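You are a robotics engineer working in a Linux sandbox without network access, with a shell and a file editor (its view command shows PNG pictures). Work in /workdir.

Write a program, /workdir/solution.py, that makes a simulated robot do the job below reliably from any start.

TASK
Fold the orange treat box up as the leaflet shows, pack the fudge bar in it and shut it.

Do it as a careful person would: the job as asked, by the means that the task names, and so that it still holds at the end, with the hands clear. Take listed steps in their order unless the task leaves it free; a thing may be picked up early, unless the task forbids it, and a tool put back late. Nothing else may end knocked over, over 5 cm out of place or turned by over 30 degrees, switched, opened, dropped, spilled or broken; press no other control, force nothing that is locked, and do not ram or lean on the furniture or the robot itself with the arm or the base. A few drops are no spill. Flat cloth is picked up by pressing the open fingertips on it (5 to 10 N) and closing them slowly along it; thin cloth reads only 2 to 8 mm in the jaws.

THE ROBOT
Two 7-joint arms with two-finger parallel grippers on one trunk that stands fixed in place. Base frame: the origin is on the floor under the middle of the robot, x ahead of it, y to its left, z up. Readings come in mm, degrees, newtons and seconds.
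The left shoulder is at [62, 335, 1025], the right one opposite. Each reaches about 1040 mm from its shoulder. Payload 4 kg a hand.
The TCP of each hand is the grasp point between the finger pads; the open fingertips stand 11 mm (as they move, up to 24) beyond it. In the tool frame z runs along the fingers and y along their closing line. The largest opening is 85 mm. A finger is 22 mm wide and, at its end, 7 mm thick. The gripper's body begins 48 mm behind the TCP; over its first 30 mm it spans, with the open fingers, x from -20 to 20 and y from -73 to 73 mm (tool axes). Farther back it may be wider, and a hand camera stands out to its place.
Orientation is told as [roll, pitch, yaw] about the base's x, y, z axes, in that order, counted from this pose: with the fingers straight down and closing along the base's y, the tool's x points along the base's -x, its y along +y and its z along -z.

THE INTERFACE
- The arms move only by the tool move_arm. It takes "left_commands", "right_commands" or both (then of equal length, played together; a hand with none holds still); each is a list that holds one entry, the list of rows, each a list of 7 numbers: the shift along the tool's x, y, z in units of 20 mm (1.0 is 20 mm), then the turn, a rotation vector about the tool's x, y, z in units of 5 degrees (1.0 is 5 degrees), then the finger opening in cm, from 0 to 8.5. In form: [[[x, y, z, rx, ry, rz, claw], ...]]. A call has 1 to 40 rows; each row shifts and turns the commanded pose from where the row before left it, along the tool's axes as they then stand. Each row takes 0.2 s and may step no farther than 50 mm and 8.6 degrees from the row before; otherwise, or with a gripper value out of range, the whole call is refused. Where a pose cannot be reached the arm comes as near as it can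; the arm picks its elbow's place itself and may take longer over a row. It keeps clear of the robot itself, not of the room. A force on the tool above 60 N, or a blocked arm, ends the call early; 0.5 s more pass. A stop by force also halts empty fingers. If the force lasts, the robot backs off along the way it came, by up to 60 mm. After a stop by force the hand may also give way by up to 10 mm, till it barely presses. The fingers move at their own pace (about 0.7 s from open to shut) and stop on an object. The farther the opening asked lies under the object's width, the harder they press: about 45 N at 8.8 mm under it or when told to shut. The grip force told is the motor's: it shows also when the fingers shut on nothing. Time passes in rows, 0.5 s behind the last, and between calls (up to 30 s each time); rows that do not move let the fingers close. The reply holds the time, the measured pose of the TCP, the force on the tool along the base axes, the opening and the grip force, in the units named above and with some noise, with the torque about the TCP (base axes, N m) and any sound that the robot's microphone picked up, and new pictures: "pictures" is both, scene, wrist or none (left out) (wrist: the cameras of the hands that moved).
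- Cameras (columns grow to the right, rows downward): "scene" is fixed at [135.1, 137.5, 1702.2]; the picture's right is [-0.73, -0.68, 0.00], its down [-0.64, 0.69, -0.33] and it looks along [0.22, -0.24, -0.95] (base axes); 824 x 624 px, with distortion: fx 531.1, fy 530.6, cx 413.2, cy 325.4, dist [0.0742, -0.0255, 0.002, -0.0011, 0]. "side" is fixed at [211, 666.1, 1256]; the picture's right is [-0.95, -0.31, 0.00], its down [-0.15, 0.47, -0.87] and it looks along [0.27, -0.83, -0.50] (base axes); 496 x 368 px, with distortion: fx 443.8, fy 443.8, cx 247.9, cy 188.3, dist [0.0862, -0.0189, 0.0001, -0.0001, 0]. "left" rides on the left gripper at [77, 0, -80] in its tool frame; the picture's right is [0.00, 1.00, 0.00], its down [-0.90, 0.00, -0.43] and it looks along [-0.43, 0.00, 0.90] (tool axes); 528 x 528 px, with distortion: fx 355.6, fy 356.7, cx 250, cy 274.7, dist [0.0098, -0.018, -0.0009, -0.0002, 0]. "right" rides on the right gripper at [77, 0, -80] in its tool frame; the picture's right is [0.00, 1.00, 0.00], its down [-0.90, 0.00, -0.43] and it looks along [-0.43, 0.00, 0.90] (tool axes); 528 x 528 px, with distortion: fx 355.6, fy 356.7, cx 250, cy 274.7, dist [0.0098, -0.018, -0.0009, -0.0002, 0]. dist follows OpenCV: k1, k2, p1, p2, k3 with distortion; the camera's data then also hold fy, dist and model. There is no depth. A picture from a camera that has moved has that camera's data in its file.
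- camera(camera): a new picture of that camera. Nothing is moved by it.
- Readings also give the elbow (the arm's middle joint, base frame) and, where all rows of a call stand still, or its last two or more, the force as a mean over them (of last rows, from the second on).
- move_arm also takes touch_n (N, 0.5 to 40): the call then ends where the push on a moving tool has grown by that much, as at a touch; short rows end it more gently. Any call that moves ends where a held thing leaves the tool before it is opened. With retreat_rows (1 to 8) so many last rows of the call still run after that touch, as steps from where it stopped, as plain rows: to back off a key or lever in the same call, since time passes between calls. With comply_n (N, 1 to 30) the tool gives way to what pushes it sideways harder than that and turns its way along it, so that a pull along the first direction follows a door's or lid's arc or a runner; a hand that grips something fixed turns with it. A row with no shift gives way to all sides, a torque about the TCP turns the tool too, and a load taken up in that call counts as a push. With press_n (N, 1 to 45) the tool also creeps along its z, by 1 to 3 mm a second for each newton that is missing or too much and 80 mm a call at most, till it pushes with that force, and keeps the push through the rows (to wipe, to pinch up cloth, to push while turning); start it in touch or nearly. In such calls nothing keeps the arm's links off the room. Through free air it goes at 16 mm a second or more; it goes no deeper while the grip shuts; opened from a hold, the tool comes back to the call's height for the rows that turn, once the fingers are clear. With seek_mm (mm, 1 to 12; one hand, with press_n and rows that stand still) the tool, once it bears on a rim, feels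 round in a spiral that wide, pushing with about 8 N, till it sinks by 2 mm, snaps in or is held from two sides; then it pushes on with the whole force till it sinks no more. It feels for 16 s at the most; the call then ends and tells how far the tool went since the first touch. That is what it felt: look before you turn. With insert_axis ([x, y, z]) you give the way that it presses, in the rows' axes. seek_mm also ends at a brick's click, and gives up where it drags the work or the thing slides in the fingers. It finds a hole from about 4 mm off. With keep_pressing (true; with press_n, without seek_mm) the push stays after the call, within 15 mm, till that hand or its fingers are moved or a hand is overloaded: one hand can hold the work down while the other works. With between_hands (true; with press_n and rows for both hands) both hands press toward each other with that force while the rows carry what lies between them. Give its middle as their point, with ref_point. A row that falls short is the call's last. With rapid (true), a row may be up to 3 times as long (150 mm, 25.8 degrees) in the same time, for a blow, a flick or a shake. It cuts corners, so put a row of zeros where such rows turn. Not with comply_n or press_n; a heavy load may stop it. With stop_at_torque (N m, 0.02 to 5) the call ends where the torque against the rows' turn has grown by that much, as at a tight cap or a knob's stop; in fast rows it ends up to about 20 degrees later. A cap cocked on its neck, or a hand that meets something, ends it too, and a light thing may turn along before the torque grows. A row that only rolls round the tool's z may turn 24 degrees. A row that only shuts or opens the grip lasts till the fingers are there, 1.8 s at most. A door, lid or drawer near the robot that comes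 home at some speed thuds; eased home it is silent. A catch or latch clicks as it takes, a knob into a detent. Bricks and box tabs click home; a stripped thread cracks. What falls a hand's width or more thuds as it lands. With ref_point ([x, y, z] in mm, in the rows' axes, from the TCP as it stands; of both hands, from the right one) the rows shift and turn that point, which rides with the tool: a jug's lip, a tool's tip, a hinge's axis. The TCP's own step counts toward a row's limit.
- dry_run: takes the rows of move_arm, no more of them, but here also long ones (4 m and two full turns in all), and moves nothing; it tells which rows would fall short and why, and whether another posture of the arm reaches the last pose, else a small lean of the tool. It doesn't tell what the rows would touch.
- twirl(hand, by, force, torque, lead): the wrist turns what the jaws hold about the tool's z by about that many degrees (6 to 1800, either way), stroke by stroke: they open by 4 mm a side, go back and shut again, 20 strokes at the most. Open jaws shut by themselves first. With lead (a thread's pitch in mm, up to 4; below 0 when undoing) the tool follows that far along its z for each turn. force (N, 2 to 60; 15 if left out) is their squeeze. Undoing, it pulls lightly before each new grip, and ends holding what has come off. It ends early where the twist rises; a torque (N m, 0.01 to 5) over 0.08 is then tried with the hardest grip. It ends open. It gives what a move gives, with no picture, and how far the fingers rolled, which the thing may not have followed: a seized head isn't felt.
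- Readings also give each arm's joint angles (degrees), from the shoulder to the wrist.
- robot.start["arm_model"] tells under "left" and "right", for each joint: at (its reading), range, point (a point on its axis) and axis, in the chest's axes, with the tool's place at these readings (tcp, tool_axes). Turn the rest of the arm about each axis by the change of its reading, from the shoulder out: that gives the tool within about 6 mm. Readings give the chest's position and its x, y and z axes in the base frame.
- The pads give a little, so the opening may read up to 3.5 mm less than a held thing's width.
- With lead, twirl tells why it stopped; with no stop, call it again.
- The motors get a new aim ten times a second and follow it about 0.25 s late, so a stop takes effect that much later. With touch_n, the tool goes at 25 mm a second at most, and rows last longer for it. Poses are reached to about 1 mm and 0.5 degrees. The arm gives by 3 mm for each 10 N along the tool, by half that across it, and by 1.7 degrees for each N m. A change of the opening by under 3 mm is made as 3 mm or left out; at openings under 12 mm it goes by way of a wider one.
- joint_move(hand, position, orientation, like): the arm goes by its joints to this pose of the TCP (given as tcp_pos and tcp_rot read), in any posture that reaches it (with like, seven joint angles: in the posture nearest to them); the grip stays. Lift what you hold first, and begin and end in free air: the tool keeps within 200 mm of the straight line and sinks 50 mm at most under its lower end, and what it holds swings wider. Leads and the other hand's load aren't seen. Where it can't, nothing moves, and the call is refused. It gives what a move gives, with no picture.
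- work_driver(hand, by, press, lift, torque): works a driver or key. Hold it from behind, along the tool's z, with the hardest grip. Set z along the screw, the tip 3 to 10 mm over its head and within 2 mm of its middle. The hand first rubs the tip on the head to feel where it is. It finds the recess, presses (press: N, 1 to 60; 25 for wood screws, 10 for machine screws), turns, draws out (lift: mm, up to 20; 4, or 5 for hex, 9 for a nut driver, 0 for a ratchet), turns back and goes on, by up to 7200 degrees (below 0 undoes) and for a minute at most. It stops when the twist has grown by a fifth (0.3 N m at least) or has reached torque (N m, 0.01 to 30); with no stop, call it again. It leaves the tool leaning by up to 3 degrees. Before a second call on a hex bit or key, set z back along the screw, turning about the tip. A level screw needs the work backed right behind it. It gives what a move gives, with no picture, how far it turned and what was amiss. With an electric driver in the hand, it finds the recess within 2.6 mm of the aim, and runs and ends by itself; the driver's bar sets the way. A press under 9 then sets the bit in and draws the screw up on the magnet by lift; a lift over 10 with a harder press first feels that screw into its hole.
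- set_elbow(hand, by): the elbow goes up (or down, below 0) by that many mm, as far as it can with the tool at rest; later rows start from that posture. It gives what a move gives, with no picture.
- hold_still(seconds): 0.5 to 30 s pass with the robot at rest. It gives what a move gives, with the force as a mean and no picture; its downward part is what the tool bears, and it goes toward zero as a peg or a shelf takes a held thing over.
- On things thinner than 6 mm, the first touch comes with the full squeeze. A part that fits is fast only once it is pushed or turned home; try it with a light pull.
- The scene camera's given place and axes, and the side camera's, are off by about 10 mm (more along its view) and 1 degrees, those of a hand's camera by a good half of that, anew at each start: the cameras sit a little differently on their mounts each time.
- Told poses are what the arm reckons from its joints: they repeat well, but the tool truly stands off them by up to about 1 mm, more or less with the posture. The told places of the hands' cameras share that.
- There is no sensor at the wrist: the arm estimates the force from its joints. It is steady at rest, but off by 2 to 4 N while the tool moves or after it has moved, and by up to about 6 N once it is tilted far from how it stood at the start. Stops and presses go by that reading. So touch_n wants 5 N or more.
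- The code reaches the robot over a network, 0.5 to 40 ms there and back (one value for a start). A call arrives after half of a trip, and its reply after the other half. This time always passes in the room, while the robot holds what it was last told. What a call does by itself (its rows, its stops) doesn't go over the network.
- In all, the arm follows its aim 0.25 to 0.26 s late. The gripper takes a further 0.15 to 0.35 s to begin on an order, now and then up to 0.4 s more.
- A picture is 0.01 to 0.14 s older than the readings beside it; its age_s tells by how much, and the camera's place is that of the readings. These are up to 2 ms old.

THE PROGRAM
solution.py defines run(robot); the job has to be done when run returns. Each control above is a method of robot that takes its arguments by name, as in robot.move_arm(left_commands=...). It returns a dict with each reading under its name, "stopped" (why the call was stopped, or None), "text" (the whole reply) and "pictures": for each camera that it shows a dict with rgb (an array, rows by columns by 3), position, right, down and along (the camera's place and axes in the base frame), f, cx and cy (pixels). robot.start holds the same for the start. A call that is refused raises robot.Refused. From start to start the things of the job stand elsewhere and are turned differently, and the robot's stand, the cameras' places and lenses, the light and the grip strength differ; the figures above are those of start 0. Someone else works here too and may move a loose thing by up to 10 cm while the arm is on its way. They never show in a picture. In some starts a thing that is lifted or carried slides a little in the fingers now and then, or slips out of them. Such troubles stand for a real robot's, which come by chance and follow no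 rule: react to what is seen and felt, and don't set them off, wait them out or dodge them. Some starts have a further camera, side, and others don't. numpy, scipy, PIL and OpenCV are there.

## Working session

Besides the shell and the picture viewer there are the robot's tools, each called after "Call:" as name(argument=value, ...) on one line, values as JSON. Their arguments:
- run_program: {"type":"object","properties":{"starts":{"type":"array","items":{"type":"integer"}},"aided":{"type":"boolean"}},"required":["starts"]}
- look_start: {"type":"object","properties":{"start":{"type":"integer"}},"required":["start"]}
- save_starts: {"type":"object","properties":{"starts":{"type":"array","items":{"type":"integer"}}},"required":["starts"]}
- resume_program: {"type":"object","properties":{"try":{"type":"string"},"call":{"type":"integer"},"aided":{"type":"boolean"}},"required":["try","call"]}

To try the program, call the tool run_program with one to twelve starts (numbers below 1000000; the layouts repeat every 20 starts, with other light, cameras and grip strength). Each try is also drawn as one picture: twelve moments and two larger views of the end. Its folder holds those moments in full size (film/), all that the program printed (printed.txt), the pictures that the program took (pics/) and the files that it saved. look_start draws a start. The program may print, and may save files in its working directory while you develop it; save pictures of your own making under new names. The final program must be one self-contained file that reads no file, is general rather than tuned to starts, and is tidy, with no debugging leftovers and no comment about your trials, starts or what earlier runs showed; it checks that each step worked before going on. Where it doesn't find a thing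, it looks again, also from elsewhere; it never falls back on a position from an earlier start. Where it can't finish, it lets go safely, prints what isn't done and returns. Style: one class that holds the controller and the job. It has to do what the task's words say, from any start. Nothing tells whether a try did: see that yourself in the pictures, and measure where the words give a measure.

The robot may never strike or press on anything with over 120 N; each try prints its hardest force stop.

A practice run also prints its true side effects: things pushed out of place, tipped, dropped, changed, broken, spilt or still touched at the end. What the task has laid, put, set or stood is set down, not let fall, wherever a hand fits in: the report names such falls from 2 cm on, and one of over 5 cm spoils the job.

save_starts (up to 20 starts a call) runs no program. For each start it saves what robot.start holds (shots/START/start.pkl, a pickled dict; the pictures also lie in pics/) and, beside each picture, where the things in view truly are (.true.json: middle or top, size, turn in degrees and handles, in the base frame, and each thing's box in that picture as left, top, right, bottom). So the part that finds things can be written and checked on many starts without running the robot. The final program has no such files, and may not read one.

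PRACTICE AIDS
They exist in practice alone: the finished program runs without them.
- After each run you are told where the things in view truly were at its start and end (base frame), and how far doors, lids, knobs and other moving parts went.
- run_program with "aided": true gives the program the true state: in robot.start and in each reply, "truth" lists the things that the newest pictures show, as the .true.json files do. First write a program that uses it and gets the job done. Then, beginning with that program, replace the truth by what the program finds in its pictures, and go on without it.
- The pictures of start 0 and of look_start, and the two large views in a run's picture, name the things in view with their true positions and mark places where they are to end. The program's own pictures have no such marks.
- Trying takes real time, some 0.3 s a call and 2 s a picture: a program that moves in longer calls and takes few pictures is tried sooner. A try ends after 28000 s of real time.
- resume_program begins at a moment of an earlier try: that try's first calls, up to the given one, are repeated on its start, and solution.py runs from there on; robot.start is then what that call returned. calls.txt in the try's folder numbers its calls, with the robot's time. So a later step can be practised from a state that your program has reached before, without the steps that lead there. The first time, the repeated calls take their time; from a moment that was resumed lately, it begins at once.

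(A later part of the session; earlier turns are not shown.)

Call:
run_program(starts=[112,113,114,115,116,117])

```text
start 112: the program ran to its end; ended at 981 s after 411 calls; force stops 0; side effects: none; picture: runs/097_start112/film.png
truly, at the start (base frame, mm): orange treat box middle [522.0, -157.0, 741.0], turned 160.0 degrees; fudge bar middle [377.0, 115.0, 751.0], turned -16.0 degrees; orange treat box inside top [521.0, -161.0, 743.0], turned 160.0 degrees; orange treat box tuck flap middle [446.0, -368.0, 741.0], turned to -0.0 degrees (shut 90.0, open 0.0); orange treat box left lid wing middle [559.0, -334.0, 741.0], turned to 0.0 degrees (shut 90.0, open 0.0); orange treat box right front ear middle [446.0, -50.0, 741.0], turned to -0.0 degrees (shut 90.0, open 0.0); orange treat box lid middle [471.0, -301.0, 741.0], turned to -0.0 degrees (shut 90.0, open 0.0); orange treat box front wall middle [548.0, -85.0, 741.0], turned to 0.0 degrees (shut 90.0, open 0.0); orange treat box left back ear middle [598.0, -265.0, 741.0], turned to 0.0 degrees (shut 90.0, open 0.0); orange treat box back wall middle [496.0, -230.0, 741.0], turned to -0.0 degrees (shut 90.0, open 0.0); orange treat box right lid wing middle [381.0, -270.0, 741.0], turned to 0.0 degrees (shut 90.0, open 0.0); orange treat box right outer wall middle [416.0, -119.0, 741.0], turned to -0.0 degrees (shut 90.0, open 0.0); orange treat box left front ear middle [649.0, -122.0, 741.0], turned to -0.0 degrees (shut 90.0, open 0.0); orange treat box right wall top middle [389.0, -110.0, 741.0], turned to 0.0 degrees (shut 90.0, open 0.0); orange treat box right inner wall middle [364.0, -100.0, 741.0], turned to 0.0 degrees (shut 90.0, open 0.0); orange treat box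 left outer wall middle [628.0, -195.0, 741.0], turned to -0.0 degrees (shut 90.0, open 0.0)
truly, at the end (base frame, mm): orange treat box middle [492.0, 4.0, 741.0], turned -91.0 degrees; fudge bar middle [481.0, 2.0, 754.0], turned -91.0 degrees; orange treat box inside top [496.0, 4.0, 743.0], turned -91.0 degrees; orange treat box back wall middle [544.0, 3.0, 766.0], turned to 91.1 degrees (shut 90.0, open 0.0); orange treat box lid middle [492.0, 4.0, 788.0], turned to 91.5 degrees (shut 90.0, open 0.0); orange treat box left wall top middle [493.0, 89.0, 790.0], turned to 92.0 degrees (shut 90.0, open 0.0); orange treat box left back ear middle [523.0, 88.0, 764.0], turned to 89.5 degrees (shut 90.0, open 0.0); orange treat box left lid wing middle [493.0, 81.0, 771.0], turned to 88.6 degrees (shut 90.0, open 0.0); orange treat box left inner wall middle [493.0, 85.0, 766.0], turned to 87.2 degrees (shut 90.0, open 0.0); orange treat box right wall top middle [490.0, -81.0, 791.0], turned to 88.5 degrees (shut 90.0, open 0.0); orange treat box left outer wall middle [493.0, 93.0, 766.0], turned to 89.4 degrees (shut 90.0, open 0.0); orange treat box right back ear middle [519.0, -82.0, 764.0], turned to 89.4 degrees (shut 90.0, open 0.0); orange treat box right lid wing middle [490.0, -73.0, 771.0], turned to 88.6 degrees (shut 90.0, open 0.0); orange treat box right inner wall middle [490.0, -77.0, 767.0], turned to 90.7 degrees (shut 90.0, open 0.0); orange treat box left front ear middle [463.0, 90.0, 765.0], turned to 89.4 degrees (shut 90.0, open 0.0); orange treat box right outer wall middle [490.0, -85.0, 766.0], turned to 89.4 degrees (shut 90.0, open 0.0)
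truly, parts that move: orange treat box tuck flap turns from 90 (shut) to 0 (open) degrees: -0 at the start, -0 to 111.4 on the way, 87.9 at the end; orange treat box left lid wing turns from 90 (shut) to 0 (open) degrees: 0 at the start, -1.3 to 94.8 on the way, 88.6 at the end; orange treat box right front ear turns from 90 (shut) to 0 (open) degrees: -0 at the start, -3.4 to 172 on the way, 89.4 at the end; orange treat box lid turns from 90 (shut) to 0 (open) degrees: -0 at the start, -1.3 to 91.5 on the way, 91.5 at the end; orange treat box front wall turns from 90 (shut) to 0 (open) degrees: 0 at the start, 0 to 136.7 on the way, 89.3 at the end; orange treat box left back ear turns from 90 (shut) to 0 (open) degrees: 0 at the start, -1.6 to 170.1 on the way, 89.5 at the end; orange treat box back wall turns from 90 (shut) to 0 (open) degrees: -0 at the start, -0 to 135.7 on the way, 91.1 at the end; orange treat box right lid wing turns from 90 (shut) to 0 (open) degrees: 0 at the start, 0 to 95.5 on the way, 88.6 at the end
The box is folded, packed and shut.

start 113: the program ran to its end; ended at 942 s after 393 calls; force stops 0; side effects: none; picture: runs/097_start113/film.png
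truly, at the start (base frame, mm): orange treat box middle [379.0, -68.0, 741.0], turned -106.0 degrees; fudge bar middle [404.0, 180.0, 751.0], turned 131.0 degrees; orange treat box inside top [383.0, -69.0, 743.0], turned -106.0 degrees; orange treat box left inner wall middle [425.0, 94.0, 741.0], turned to 0.0 degrees (shut 90.0, open 0.0); orange treat box right lid wing middle [502.0, -201.0, 741.0], turned to 0.0 degrees (shut 90.0, open 0.0); orange treat box left wall top middle [418.0, 68.0, 741.0], turned to 0.0 degrees (shut 90.0, open 0.0); orange treat box right back ear middle [423.0, -192.0, 741.0], turned to 0.0 degrees (shut 90.0, open 0.0); orange treat box left back ear middle [482.0, 15.0, 741.0], turned to 0.0 degrees (shut 90.0, open 0.0); orange treat box left outer wall middle [410.0, 41.0, 741.0], turned to -0.0 degrees (shut 90.0, open 0.0); orange treat box lid middle [526.0, -110.0, 741.0], turned to -0.0 degrees (shut 90.0, open 0.0); orange treat box tuck flap middle [595.0, -129.0, 741.0], turned to -0.0 degrees (shut 90.0, open 0.0); orange treat box back wall middle [454.0, -89.0, 741.0], turned to -0.0 degrees (shut 90.0, open 0.0); orange treat box right outer wall middle [349.0, -177.0, 741.0], turned to -0.0 degrees (shut 90.0, open 0.0); orange treat box right wall top middle [341.0, -203.0, 741.0], turned to 0.0 degrees (shut 90.0, open 0.0); orange treat box right inner wall middle [334.0, -230.0, 741.0], turned to 0.0 degrees (shut 90.0, open 0.0); orange treat box left lid wing middle [553.0, -19.0, 741.0], turned to 0.0 degrees (shut 90.0, open 0.0)
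truly, at the end (base frame, mm): orange treat box middle [492.0, -2.0, 741.0], turned -91.0 degrees; fudge bar middle [483.0, -4.0, 754.0], turned 90.0 degrees; orange treat box inside top [496.0, -2.0, 743.0], turned -91.0 degrees; orange treat box back wall middle [544.0, -2.0, 766.0], turned to 91.1 degrees (shut 90.0, open 0.0); orange treat box lid middle [493.0, -2.0, 788.0], turned to 91.5 degrees (shut 90.0, open 0.0); orange treat box left wall top middle [493.0, 83.0, 791.0], turned to 88.8 degrees (shut 90.0, open 0.0); orange treat box left back ear middle [522.0, 83.0, 764.0], turned to 89.4 degrees (shut 90.0, open 0.0); orange treat box left lid wing middle [493.0, 76.0, 771.0], turned to 88.6 degrees (shut 90.0, open 0.0); orange treat box left inner wall middle [493.0, 79.0, 767.0], turned to 90.4 degrees (shut 90.0, open 0.0); orange treat box right wall top middle [491.0, -87.0, 791.0], turned to 88.4 degrees (shut 90.0, open 0.0); orange treat box left outer wall middle [493.0, 87.0, 766.0], turned to 89.4 degrees (shut 90.0, open 0.0); orange treat box right back ear middle [521.0, -87.0, 764.0], turned to 89.4 degrees (shut 90.0, open 0.0); orange treat box right lid wing middle [492.0, -79.0, 771.0], turned to 88.6 degrees (shut 90.0, open 0.0); orange treat box right inner wall middle [491.0, -83.0, 767.0], turned to 90.7 degrees (shut 90.0, open 0.0); orange treat box left front ear middle [463.0, 84.0, 765.0], turned to 89.4 degrees (shut 90.0, open 0.0); orange treat box right outer wall middle [491.0, -90.0, 766.0], turned to 89.4 degrees (shut 90.0, open 0.0)
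truly, parts that move: orange treat box left inner wall turns from 90 (shut) to 0 (open) degrees: 0 at the start, 0 to 106.8 on the way, 90.4 at the end; orange treat box right lid wing turns from 90 (shut) to 0 (open) degrees: 0 at the start, 0 to 95.6 on the way, 88.6 at the end; orange treat box left wall top turns from 90 (shut) to 0 (open) degrees: 0 at the start, -2.8 to 96.3 on the way, 88.8 at the end; orange treat box right back ear turns from 90 (shut) to 0 (open) degrees: 0 at the start, -1 to 163.2 on the way, 89.4 at the end; orange treat box left back ear turns from 90 (shut) to 0 (open) degrees: 0 at the start, -1.2 to 164.3 on the way, 89.4 at the end; orange treat box left outer wall turns from 90 (shut) to 0 (open) degrees: -0 at the start, -0.1 to 90.6 on the way, 89.4 at the end; orange treat box lid turns from 90 (shut) to 0 (open) degrees: -0 at the start, -1.2 to 91.5 on the way, 91.5 at the end; orange treat box tuck flap turns from 90 (shut) to 0 (open) degrees: -0 at the start, -0 to 109.8 on the way, 88 at the end
The box is folded, packed and shut.

start 114: the program ran to its end; ended at 941 s after 392 calls; force stops 0; side effects: none; picture: runs/097_start114/film.png
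truly, at the start (base frame, mm): orange treat box middle [528.0, -181.0, 741.0], turned -138.0 degrees; fudge bar middle [509.0, 34.0, 751.0], turned 74.0 degrees; orange treat box inside top [530.0, -184.0, 743.0], turned -138.0 degrees; orange treat box right lid wing middle [559.0, -359.0, 741.0], turned to 0.0 degrees (shut 90.0, open 0.0); orange treat box right back ear middle [498.0, -309.0, 741.0], turned to 0.0 degrees (shut 90.0, open 0.0); orange treat box lid middle [629.0, -295.0, 741.0], turned to -0.0 degrees (shut 90.0, open 0.0); orange treat box back wall middle [579.0, -239.0, 741.0], turned to -0.0 degrees (shut 90.0, open 0.0); orange treat box left front ear middle [558.0, -53.0, 741.0], turned to -0.0 degrees (shut 90.0, open 0.0); orange treat box right outer wall middle [443.0, -256.0, 741.0], turned to -0.0 degrees (shut 90.0, open 0.0); orange treat box right wall top middle [422.0, -275.0, 741.0], turned to 0.0 degrees (shut 90.0, open 0.0); orange treat box tuck flap middle [676.0, -349.0, 741.0], turned to -0.0 degrees (shut 90.0, open 0.0); orange treat box right inner wall middle [402.0, -293.0, 741.0], turned to 0.0 degrees (shut 90.0, open 0.0); orange treat box front wall middle [477.0, -124.0, 741.0], turned to 0.0 degrees (shut 90.0, open 0.0); orange treat box left lid wing middle [700.0, -233.0, 741.0], turned to 0.0 degrees (shut 90.0, open 0.0); orange treat box right front ear middle [397.0, -196.0, 741.0], turned to -0.0 degrees (shut 90.0, open 0.0); orange treat box left outer wall middle [612.0, -106.0, 741.0], turned to -0.0 degrees (shut 90.0, open 0.0)
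truly, at the end (base frame, mm): orange treat box middle [492.0, 1.0, 741.0], turned -91.0 degrees; fudge bar middle [485.0, 0.0, 754.0], turned 89.0 degrees; orange treat box inside top [496.0, 0.0, 743.0], turned -91.0 degrees; orange treat box back wall middle [544.0, -1.0, 766.0], turned to 91.1 degrees (shut 90.0, open 0.0); orange treat box lid middle [493.0, 1.0, 788.0], turned to 91.5 degrees (shut 90.0, open 0.0); orange treat box left wall top middle [494.0, 86.0, 791.0], turned to 89.4 degrees (shut 90.0, open 0.0); orange treat box left back ear middle [524.0, 85.0, 764.0], turned to 89.4 degrees (shut 90.0, open 0.0); orange treat box left lid wing middle [494.0, 78.0, 771.0], turned to 88.6 degrees (shut 90.0, open 0.0); orange treat box left inner wall middle [494.0, 82.0, 767.0], turned to 89.8 degrees (shut 90.0, open 0.0); orange treat box right wall top middle [491.0, -85.0, 791.0], turned to 89.8 degrees (shut 90.0, open 0.0); orange treat box left outer wall middle [494.0, 89.0, 766.0], turned to 89.4 degrees (shut 90.0, open 0.0); orange treat box right back ear middle [520.0, -85.0, 764.0], turned to 89.4 degrees (shut 90.0, open 0.0); orange treat box right lid wing middle [491.0, -77.0, 771.0], turned to 88.6 degrees (shut 90.0, open 0.0); orange treat box right inner wall middle [491.0, -81.0, 767.0], turned to 89.4 degrees (shut 90.0, open 0.0); orange treat box left front ear middle [464.0, 86.0, 765.0], turned to 89.4 degrees (shut 90.0, open 0.0); orange treat box right outer wall middle [491.0, -88.0, 766.0], turned to 89.4 degrees (shut 90.0, open 0.0)
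truly, parts that move: orange treat box right lid wing turns from 90 (shut) to 0 (open) degrees: 0 at the start, 0 to 94.9 on the way, 88.6 at the end; orange treat box right back ear turns from 90 (shut) to 0 (open) degrees: 0 at the start, -1 to 160.3 on the way, 89.4 at the end; orange treat box lid turns from 90 (shut) to 0 (open) degrees: -0 at the start, -0.9 to 91.5 on the way, 91.5 at the end; orange treat box back wall turns from 90 (shut) to 0 (open) degrees: -0 at the start, -0 to 135.3 on the way, 91.1 at the end; orange treat box left front ear turns from 90 (shut) to 0 (open) degrees: -0 at the start, -3.7 to 172 on the way, 89.4 at the end; orange treat box right outer wall turns from 90 (shut) to 0 (open) degrees: -0 at the start, -0 to 90.6 on the way, 89.4 at the end; orange treat box right wall top turns from 90 (shut) to 0 (open) degrees: 0 at the start, -3.3 to 90.6 on the way, 89.8 at the end; orange treat box tuck flap turns from 90 (shut) to 0 (open) degrees: -0 at the start, -0 to 110.1 on the way, 87.9 at the end
The box is folded, packed and shut.

start 115: the program ran to its end; ended at 947 s after 418 calls; force stops 0; side effects: none; picture: runs/097_start115/film.png
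truly, at the start (base frame, mm): orange treat box middle [505.0, -191.0, 741.0], turned -60.0 degrees; fudge bar middle [626.0, 51.0, 751.0], turned 37.0 degrees; orange treat box inside top [508.0, -189.0, 743.0], turned -60.0 degrees; orange treat box right inner wall middle [589.0, -337.0, 741.0], turned to 0.0 degrees (shut 90.0, open 0.0); orange treat box right front ear middle [493.0, -322.0, 741.0], turned to -0.0 degrees (shut 90.0, open 0.0); orange treat box right wall top middle [575.0, -313.0, 741.0], turned to 0.0 degrees (shut 90.0, open 0.0); orange treat box right outer wall middle [561.0, -289.0, 741.0], turned to -0.0 degrees (shut 90.0, open 0.0); orange pumpkin t-shirt middle [545.0, 560.0, 742.0], its own corners (two of the hem, then the upper outer ends) [[332.0, 700.0, 742.0], [348.0, 399.0, 742.0], [658.0, 335.0, 743.0], [634.0, 795.0, 743.0]], the middle of its top edge [725.0, 570.0, 742.0], 100% lying open; orange treat box right back ear middle [624.0, -247.0, 741.0], turned to 0.0 degrees (shut 90.0, open 0.0); orange treat box front wall middle [438.0, -230.0, 741.0], turned to 0.0 degrees (shut 90.0, open 0.0); orange treat box right lid wing middle [685.0, -197.0, 741.0], turned to 0.0 degrees (shut 90.0, open 0.0); orange treat box back wall middle [572.0, -153.0, 741.0], turned to -0.0 degrees (shut 90.0, open 0.0); orange treat box left front ear middle [386.0, -136.0, 741.0], turned to -0.0 degrees (shut 90.0, open 0.0); orange treat box lid middle [637.0, -115.0, 741.0], turned to -0.0 degrees (shut 90.0, open 0.0); folding card middle [869.0, 590.0, 873.0], turned -90.0 degrees; orange treat box left outer wall middle [449.0, -93.0, 741.0], turned to -0.0 degrees (shut 90.0, open 0.0)
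truly, at the end (base frame, mm): orange treat box middle [489.0, 3.0, 741.0], turned -90.0 degrees; fudge bar middle [481.0, 3.0, 754.0], turned -90.0 degrees; orange treat box inside top [493.0, 3.0, 743.0], turned -90.0 degrees; orange treat box back wall middle [541.0, 3.0, 766.0], turned to 91.1 degrees (shut 90.0, open 0.0); orange treat box lid middle [489.0, 3.0, 788.0], turned to 91.5 degrees (shut 90.0, open 0.0); orange treat box left wall top middle [489.0, 88.0, 790.0], turned to 91.9 degrees (shut 90.0, open 0.0); orange treat box left back ear middle [518.0, 88.0, 764.0], turned to 89.5 degrees (shut 90.0, open 0.0); orange treat box left lid wing middle [489.0, 80.0, 771.0], turned to 88.6 degrees (shut 90.0, open 0.0); orange treat box left inner wall middle [489.0, 84.0, 766.0], turned to 87.3 degrees (shut 90.0, open 0.0); orange treat box right wall top middle [489.0, -83.0, 791.0], turned to 85.5 degrees (shut 90.0, open 0.0); orange treat box left outer wall middle [489.0, 91.0, 766.0], turned to 89.4 degrees (shut 90.0, open 0.0); orange treat box right back ear middle [518.0, -83.0, 764.0], turned to 89.5 degrees (shut 90.0, open 0.0); orange treat box right lid wing middle [489.0, -75.0, 771.0], turned to 88.6 degrees (shut 90.0, open 0.0); orange treat box right inner wall middle [489.0, -79.0, 767.0], turned to 93.7 degrees (shut 90.0, open 0.0); orange treat box left front ear middle [458.0, 88.0, 765.0], turned to 89.4 degrees (shut 90.0, open 0.0); orange treat box right outer wall middle [489.0, -86.0, 766.0], turned to 89.4 degrees (shut 90.0, open 0.0)
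truly, parts that move: orange treat box right inner wall turns from 90 (shut) to 0 (open) degrees: 0 at the start, 0 to 109.7 on the way, 93.7 at the end; orange treat box right front ear turns from 90 (shut) to 0 (open) degrees: -0 at the start, -3 to 172 on the way, 89.4 at the end; orange treat box right wall top turns from 90 (shut) to 0 (open) degrees: 0 at the start, -3.4 to 93 on the way, 85.5 at the end; orange treat box right outer wall turns from 90 (shut) to 0 (open) degrees: -0 at the start, -0 to 90.6 on the way, 89.4 at the end; orange treat box right back ear turns from 90 (shut) to 0 (open) degrees: 0 at the start, -1.1 to 163.6 on the way, 89.5 at the end; orange treat box front wall turns from 90 (shut) to 0 (open) degrees: 0 at the start, 0 to 136.4 on the way, 89.3 at the end; orange treat box right lid wing turns from 90 (shut) to 0 (open) degrees: 0 at the start, 0 to 95 on the way, 88.6 at the end; orange treat box back wall turns from 90 (shut) to 0 (open) degrees: -0 at the start, -0 to 135.5 on the way, 91.1 at the end
While setting the fudge bar aside: the fudge bar is not where it was seen.
The box is folded, packed and shut.

start 116: the program ran to its end; ended at 932 s after 394 calls; force stops 0; side effects: none; picture: runs/097_start116/film.png
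truly, at the start (base frame, mm): orange treat box middle [420.0, -231.0, 741.0], turned -105.0 degrees; fudge bar middle [494.0, 78.0, 751.0], turned 147.0 degrees; orange treat box inside top [424.0, -232.0, 743.0], turned -105.0 degrees; orange treat box left front ear middle [374.0, -108.0, 741.0], turned to -0.0 degrees (shut 90.0, open 0.0); orange treat box left inner wall middle [463.0, -68.0, 741.0], turned to 0.0 degrees (shut 90.0, open 0.0); orange treat box left wall top middle [456.0, -95.0, 741.0], turned to 0.0 degrees (shut 90.0, open 0.0); orange treat box left outer wall middle [449.0, -122.0, 741.0], turned to -0.0 degrees (shut 90.0, open 0.0); orange treat box left back ear middle [521.0, -146.0, 741.0], turned to 0.0 degrees (shut 90.0, open 0.0); orange treat box front wall middle [346.0, -212.0, 741.0], turned to 0.0 degrees (shut 90.0, open 0.0); orange treat box right inner wall middle [377.0, -394.0, 741.0], turned to 0.0 degrees (shut 90.0, open 0.0); orange treat box right back ear middle [466.0, -354.0, 741.0], turned to 0.0 degrees (shut 90.0, open 0.0); orange treat box right wall top middle [384.0, -367.0, 741.0], turned to 0.0 degrees (shut 90.0, open 0.0); orange treat box right outer wall middle [391.0, -340.0, 741.0], turned to -0.0 degrees (shut 90.0, open 0.0); orange treat box right lid wing middle [545.0, -362.0, 741.0], turned to 0.0 degrees (shut 90.0, open 0.0); orange treat box back wall middle [495.0, -251.0, 741.0], turned to -0.0 degrees (shut 90.0, open 0.0); orange treat box right front ear middle [319.0, -316.0, 741.0], turned to -0.0 degrees (shut 90.0, open 0.0)
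truly, at the end (base frame, mm): orange treat box middle [491.0, 3.0, 741.0], turned -91.0 degrees; fudge bar middle [483.0, 3.0, 754.0], turned 89.0 degrees; orange treat box inside top [495.0, 3.0, 743.0], turned -91.0 degrees; orange treat box back wall middle [543.0, 3.0, 766.0], turned to 91.1 degrees (shut 90.0, open 0.0); orange treat box lid middle [492.0, 3.0, 788.0], turned to 91.5 degrees (shut 90.0, open 0.0); orange treat box left wall top middle [492.0, 88.0, 790.0], turned to 90.9 degrees (shut 90.0, open 0.0); orange treat box left back ear middle [521.0, 88.0, 764.0], turned to 89.4 degrees (shut 90.0, open 0.0); orange treat box left lid wing middle [492.0, 81.0, 771.0], turned to 88.6 degrees (shut 90.0, open 0.0); orange treat box left inner wall middle [492.0, 85.0, 766.0], turned to 88.3 degrees (shut 90.0, open 0.0); orange treat box left outer wall middle [492.0, 92.0, 766.0], turned to 89.4 degrees (shut 90.0, open 0.0); orange treat box right wall top middle [490.0, -82.0, 791.0], turned to 88.6 degrees (shut 90.0, open 0.0); orange treat box right back ear middle [520.0, -82.0, 764.0], turned to 89.4 degrees (shut 90.0, open 0.0); orange treat box right lid wing middle [491.0, -74.0, 771.0], turned to 88.6 degrees (shut 90.0, open 0.0); orange treat box right inner wall middle [490.0, -78.0, 767.0], turned to 90.6 degrees (shut 90.0, open 0.0); orange treat box left front ear middle [462.0, 89.0, 765.0], turned to 89.4 degrees (shut 90.0, open 0.0); orange treat box right outer wall middle [490.0, -85.0, 766.0], turned to 89.4 degrees (shut 90.0, open 0.0)
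truly, parts that move: orange treat box left front ear turns from 90 (shut) to 0 (open) degrees: -0 at the start, -4.1 to 172 on the way, 89.4 at the end; orange treat box left inner wall turns from 90 (shut) to 0 (open) degrees: 0 at the start, 0 to 105.5 on the way, 88.3 at the end; orange treat box left wall top turns from 90 (shut) to 0 (open) degrees: 0 at the start, -2.5 to 94.5 on the way, 90.9 at the end; orange treat box left outer wall turns from 90 (shut) to 0 (open) degrees: -0 at the start, -0.1 to 90.6 on the way, 89.4 at the end; orange treat box left back ear turns from 90 (shut) to 0 (open) degrees: 0 at the start, -1.5 to 165.1 on the way, 89.4 at the end; orange treat box front wall turns from 90 (shut) to 0 (open) degrees: 0 at the start, 0 to 137.1 on the way, 89.3 at the end; orange treat box right inner wall turns from 90 (shut) to 0 (open) degrees: 0 at the start, 0 to 109.3 on the way, 90.6 at the end; orange treat box right back ear turns from 90 (shut) to 0 (open) degrees: 0 at the start, -1.4 to 169.5 on the way, 89.4 at the end
The box is folded, packed and shut.

start 117: the program ran to its end; ended at 939 s after 392 calls; force stops 0; side effects: none; picture: runs/097_start117/film.png
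truly, at the start (base frame, mm): orange treat box middle [388.0, -152.0, 741.0], turned -115.0 degrees; fudge bar middle [362.0, 124.0, 751.0], turned -52.0 degrees; orange treat box inside top [391.0, -154.0, 743.0], turned -115.0 degrees; orange treat box left inner wall middle [460.0, 0.0, 741.0], turned to 0.0 degrees (shut 90.0, open 0.0); orange treat box left wall top middle [448.0, -25.0, 741.0], turned to 0.0 degrees (shut 90.0, open 0.0); orange treat box left outer wall middle [436.0, -50.0, 741.0], turned to -0.0 degrees (shut 90.0, open 0.0); orange treat box left front ear middle [366.0, -23.0, 741.0], turned to -0.0 degrees (shut 90.0, open 0.0); orange treat box left back ear middle [502.0, -88.0, 741.0], turned to 0.0 degrees (shut 90.0, open 0.0); orange treat box right lid wing middle [486.0, -304.0, 741.0], turned to 0.0 degrees (shut 90.0, open 0.0); orange treat box right back ear middle [410.0, -282.0, 741.0], turned to 0.0 degrees (shut 90.0, open 0.0); orange treat box left lid wing middle [567.0, -133.0, 741.0], turned to 0.0 degrees (shut 90.0, open 0.0); orange treat box lid middle [526.0, -218.0, 741.0], turned to -0.0 degrees (shut 90.0, open 0.0); orange treat box front wall middle [319.0, -119.0, 741.0], turned to 0.0 degrees (shut 90.0, open 0.0); orange treat box back wall middle [458.0, -185.0, 741.0], turned to -0.0 degrees (shut 90.0, open 0.0); orange treat box right outer wall middle [339.0, -254.0, 741.0], turned to -0.0 degrees (shut 90.0, open 0.0); orange treat box tuck flap middle [590.0, -249.0, 741.0], turned to -0.0 degrees (shut 90.0, open 0.0)
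truly, at the end (base frame, mm): orange treat box middle [491.0, 2.0, 741.0], turned -90.0 degrees; fudge bar middle [482.0, 1.0, 754.0], turned -89.0 degrees; orange treat box inside top [495.0, 2.0, 743.0], turned -90.0 degrees; orange treat box back wall middle [543.0, 1.0, 766.0], turned to 91.1 degrees (shut 90.0, open 0.0); orange treat box lid middle [491.0, 2.0, 788.0], turned to 91.5 degrees (shut 90.0, open 0.0); orange treat box left wall top middle [491.0, 87.0, 791.0], turned to 89.6 degrees (shut 90.0, open 0.0); orange treat box left back ear middle [521.0, 87.0, 764.0], turned to 89.4 degrees (shut 90.0, open 0.0); orange treat box left lid wing middle [491.0, 79.0, 771.0], turned to 88.6 degrees (shut 90.0, open 0.0); orange treat box left inner wall middle [491.0, 83.0, 767.0], turned to 89.6 degrees (shut 90.0, open 0.0); orange treat box left outer wall middle [491.0, 90.0, 766.0], turned to 89.4 degrees (shut 90.0, open 0.0); orange treat box right wall top middle [490.0, -84.0, 791.0], turned to 88.4 degrees (shut 90.0, open 0.0); orange treat box right back ear middle [520.0, -84.0, 764.0], turned to 89.4 degrees (shut 90.0, open 0.0); orange treat box right lid wing middle [491.0, -76.0, 771.0], turned to 88.6 degrees (shut 90.0, open 0.0); orange treat box right inner wall middle [490.0, -80.0, 767.0], turned to 90.8 degrees (shut 90.0, open 0.0); orange treat box left front ear middle [461.0, 87.0, 765.0], turned to 89.4 degrees (shut 90.0, open 0.0); orange treat box right outer wall middle [490.0, -87.0, 766.0], turned to 89.4 degrees (shut 90.0, open 0.0)
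truly, parts that move: orange treat box left inner wall turns from 90 (shut) to 0 (open) degrees: 0 at the start, 0 to 108.8 on the way, 89.6 at the end; orange treat box left wall top turns from 90 (shut) to 0 (open) degrees: 0 at the start, -2.3 to 93.2 on the way, 89.6 at the end; orange treat box left outer wall turns from 90 (shut) to 0 (open) degrees: -0 at the start, -0.1 to 90.6 on the way, 89.4 at the end; orange treat box left front ear turns from 90 (shut) to 0 (open) degrees: -0 at the start, -3.4 to 172 on the way, 89.4 at the end; orange treat box left back ear turns from 90 (shut) to 0 (open) degrees: 0 at the start, -1.4 to 161.4 on the way, 89.4 at the end; orange treat box right lid wing turns from 90 (shut) to 0 (open) degrees: 0 at the start, 0 to 94.3 on the way, 88.6 at the end; orange treat box right back ear turns from 90 (shut) to 0 (open) degrees: 0 at the start, -1.1 to 162.2 on the way, 89.4 at the end; orange treat box left lid wing turns from 90 (shut) to 0 (open) degrees: 0 at the start, 0 to 96.1 on the way, 88.6 at the end
The box is folded, packed and shut.
```

```bash
cd /workdir; md5sum solution.py
```

```text
66ff25953e3d7c8b2baaaed7fe9b76c8  solution.py
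```

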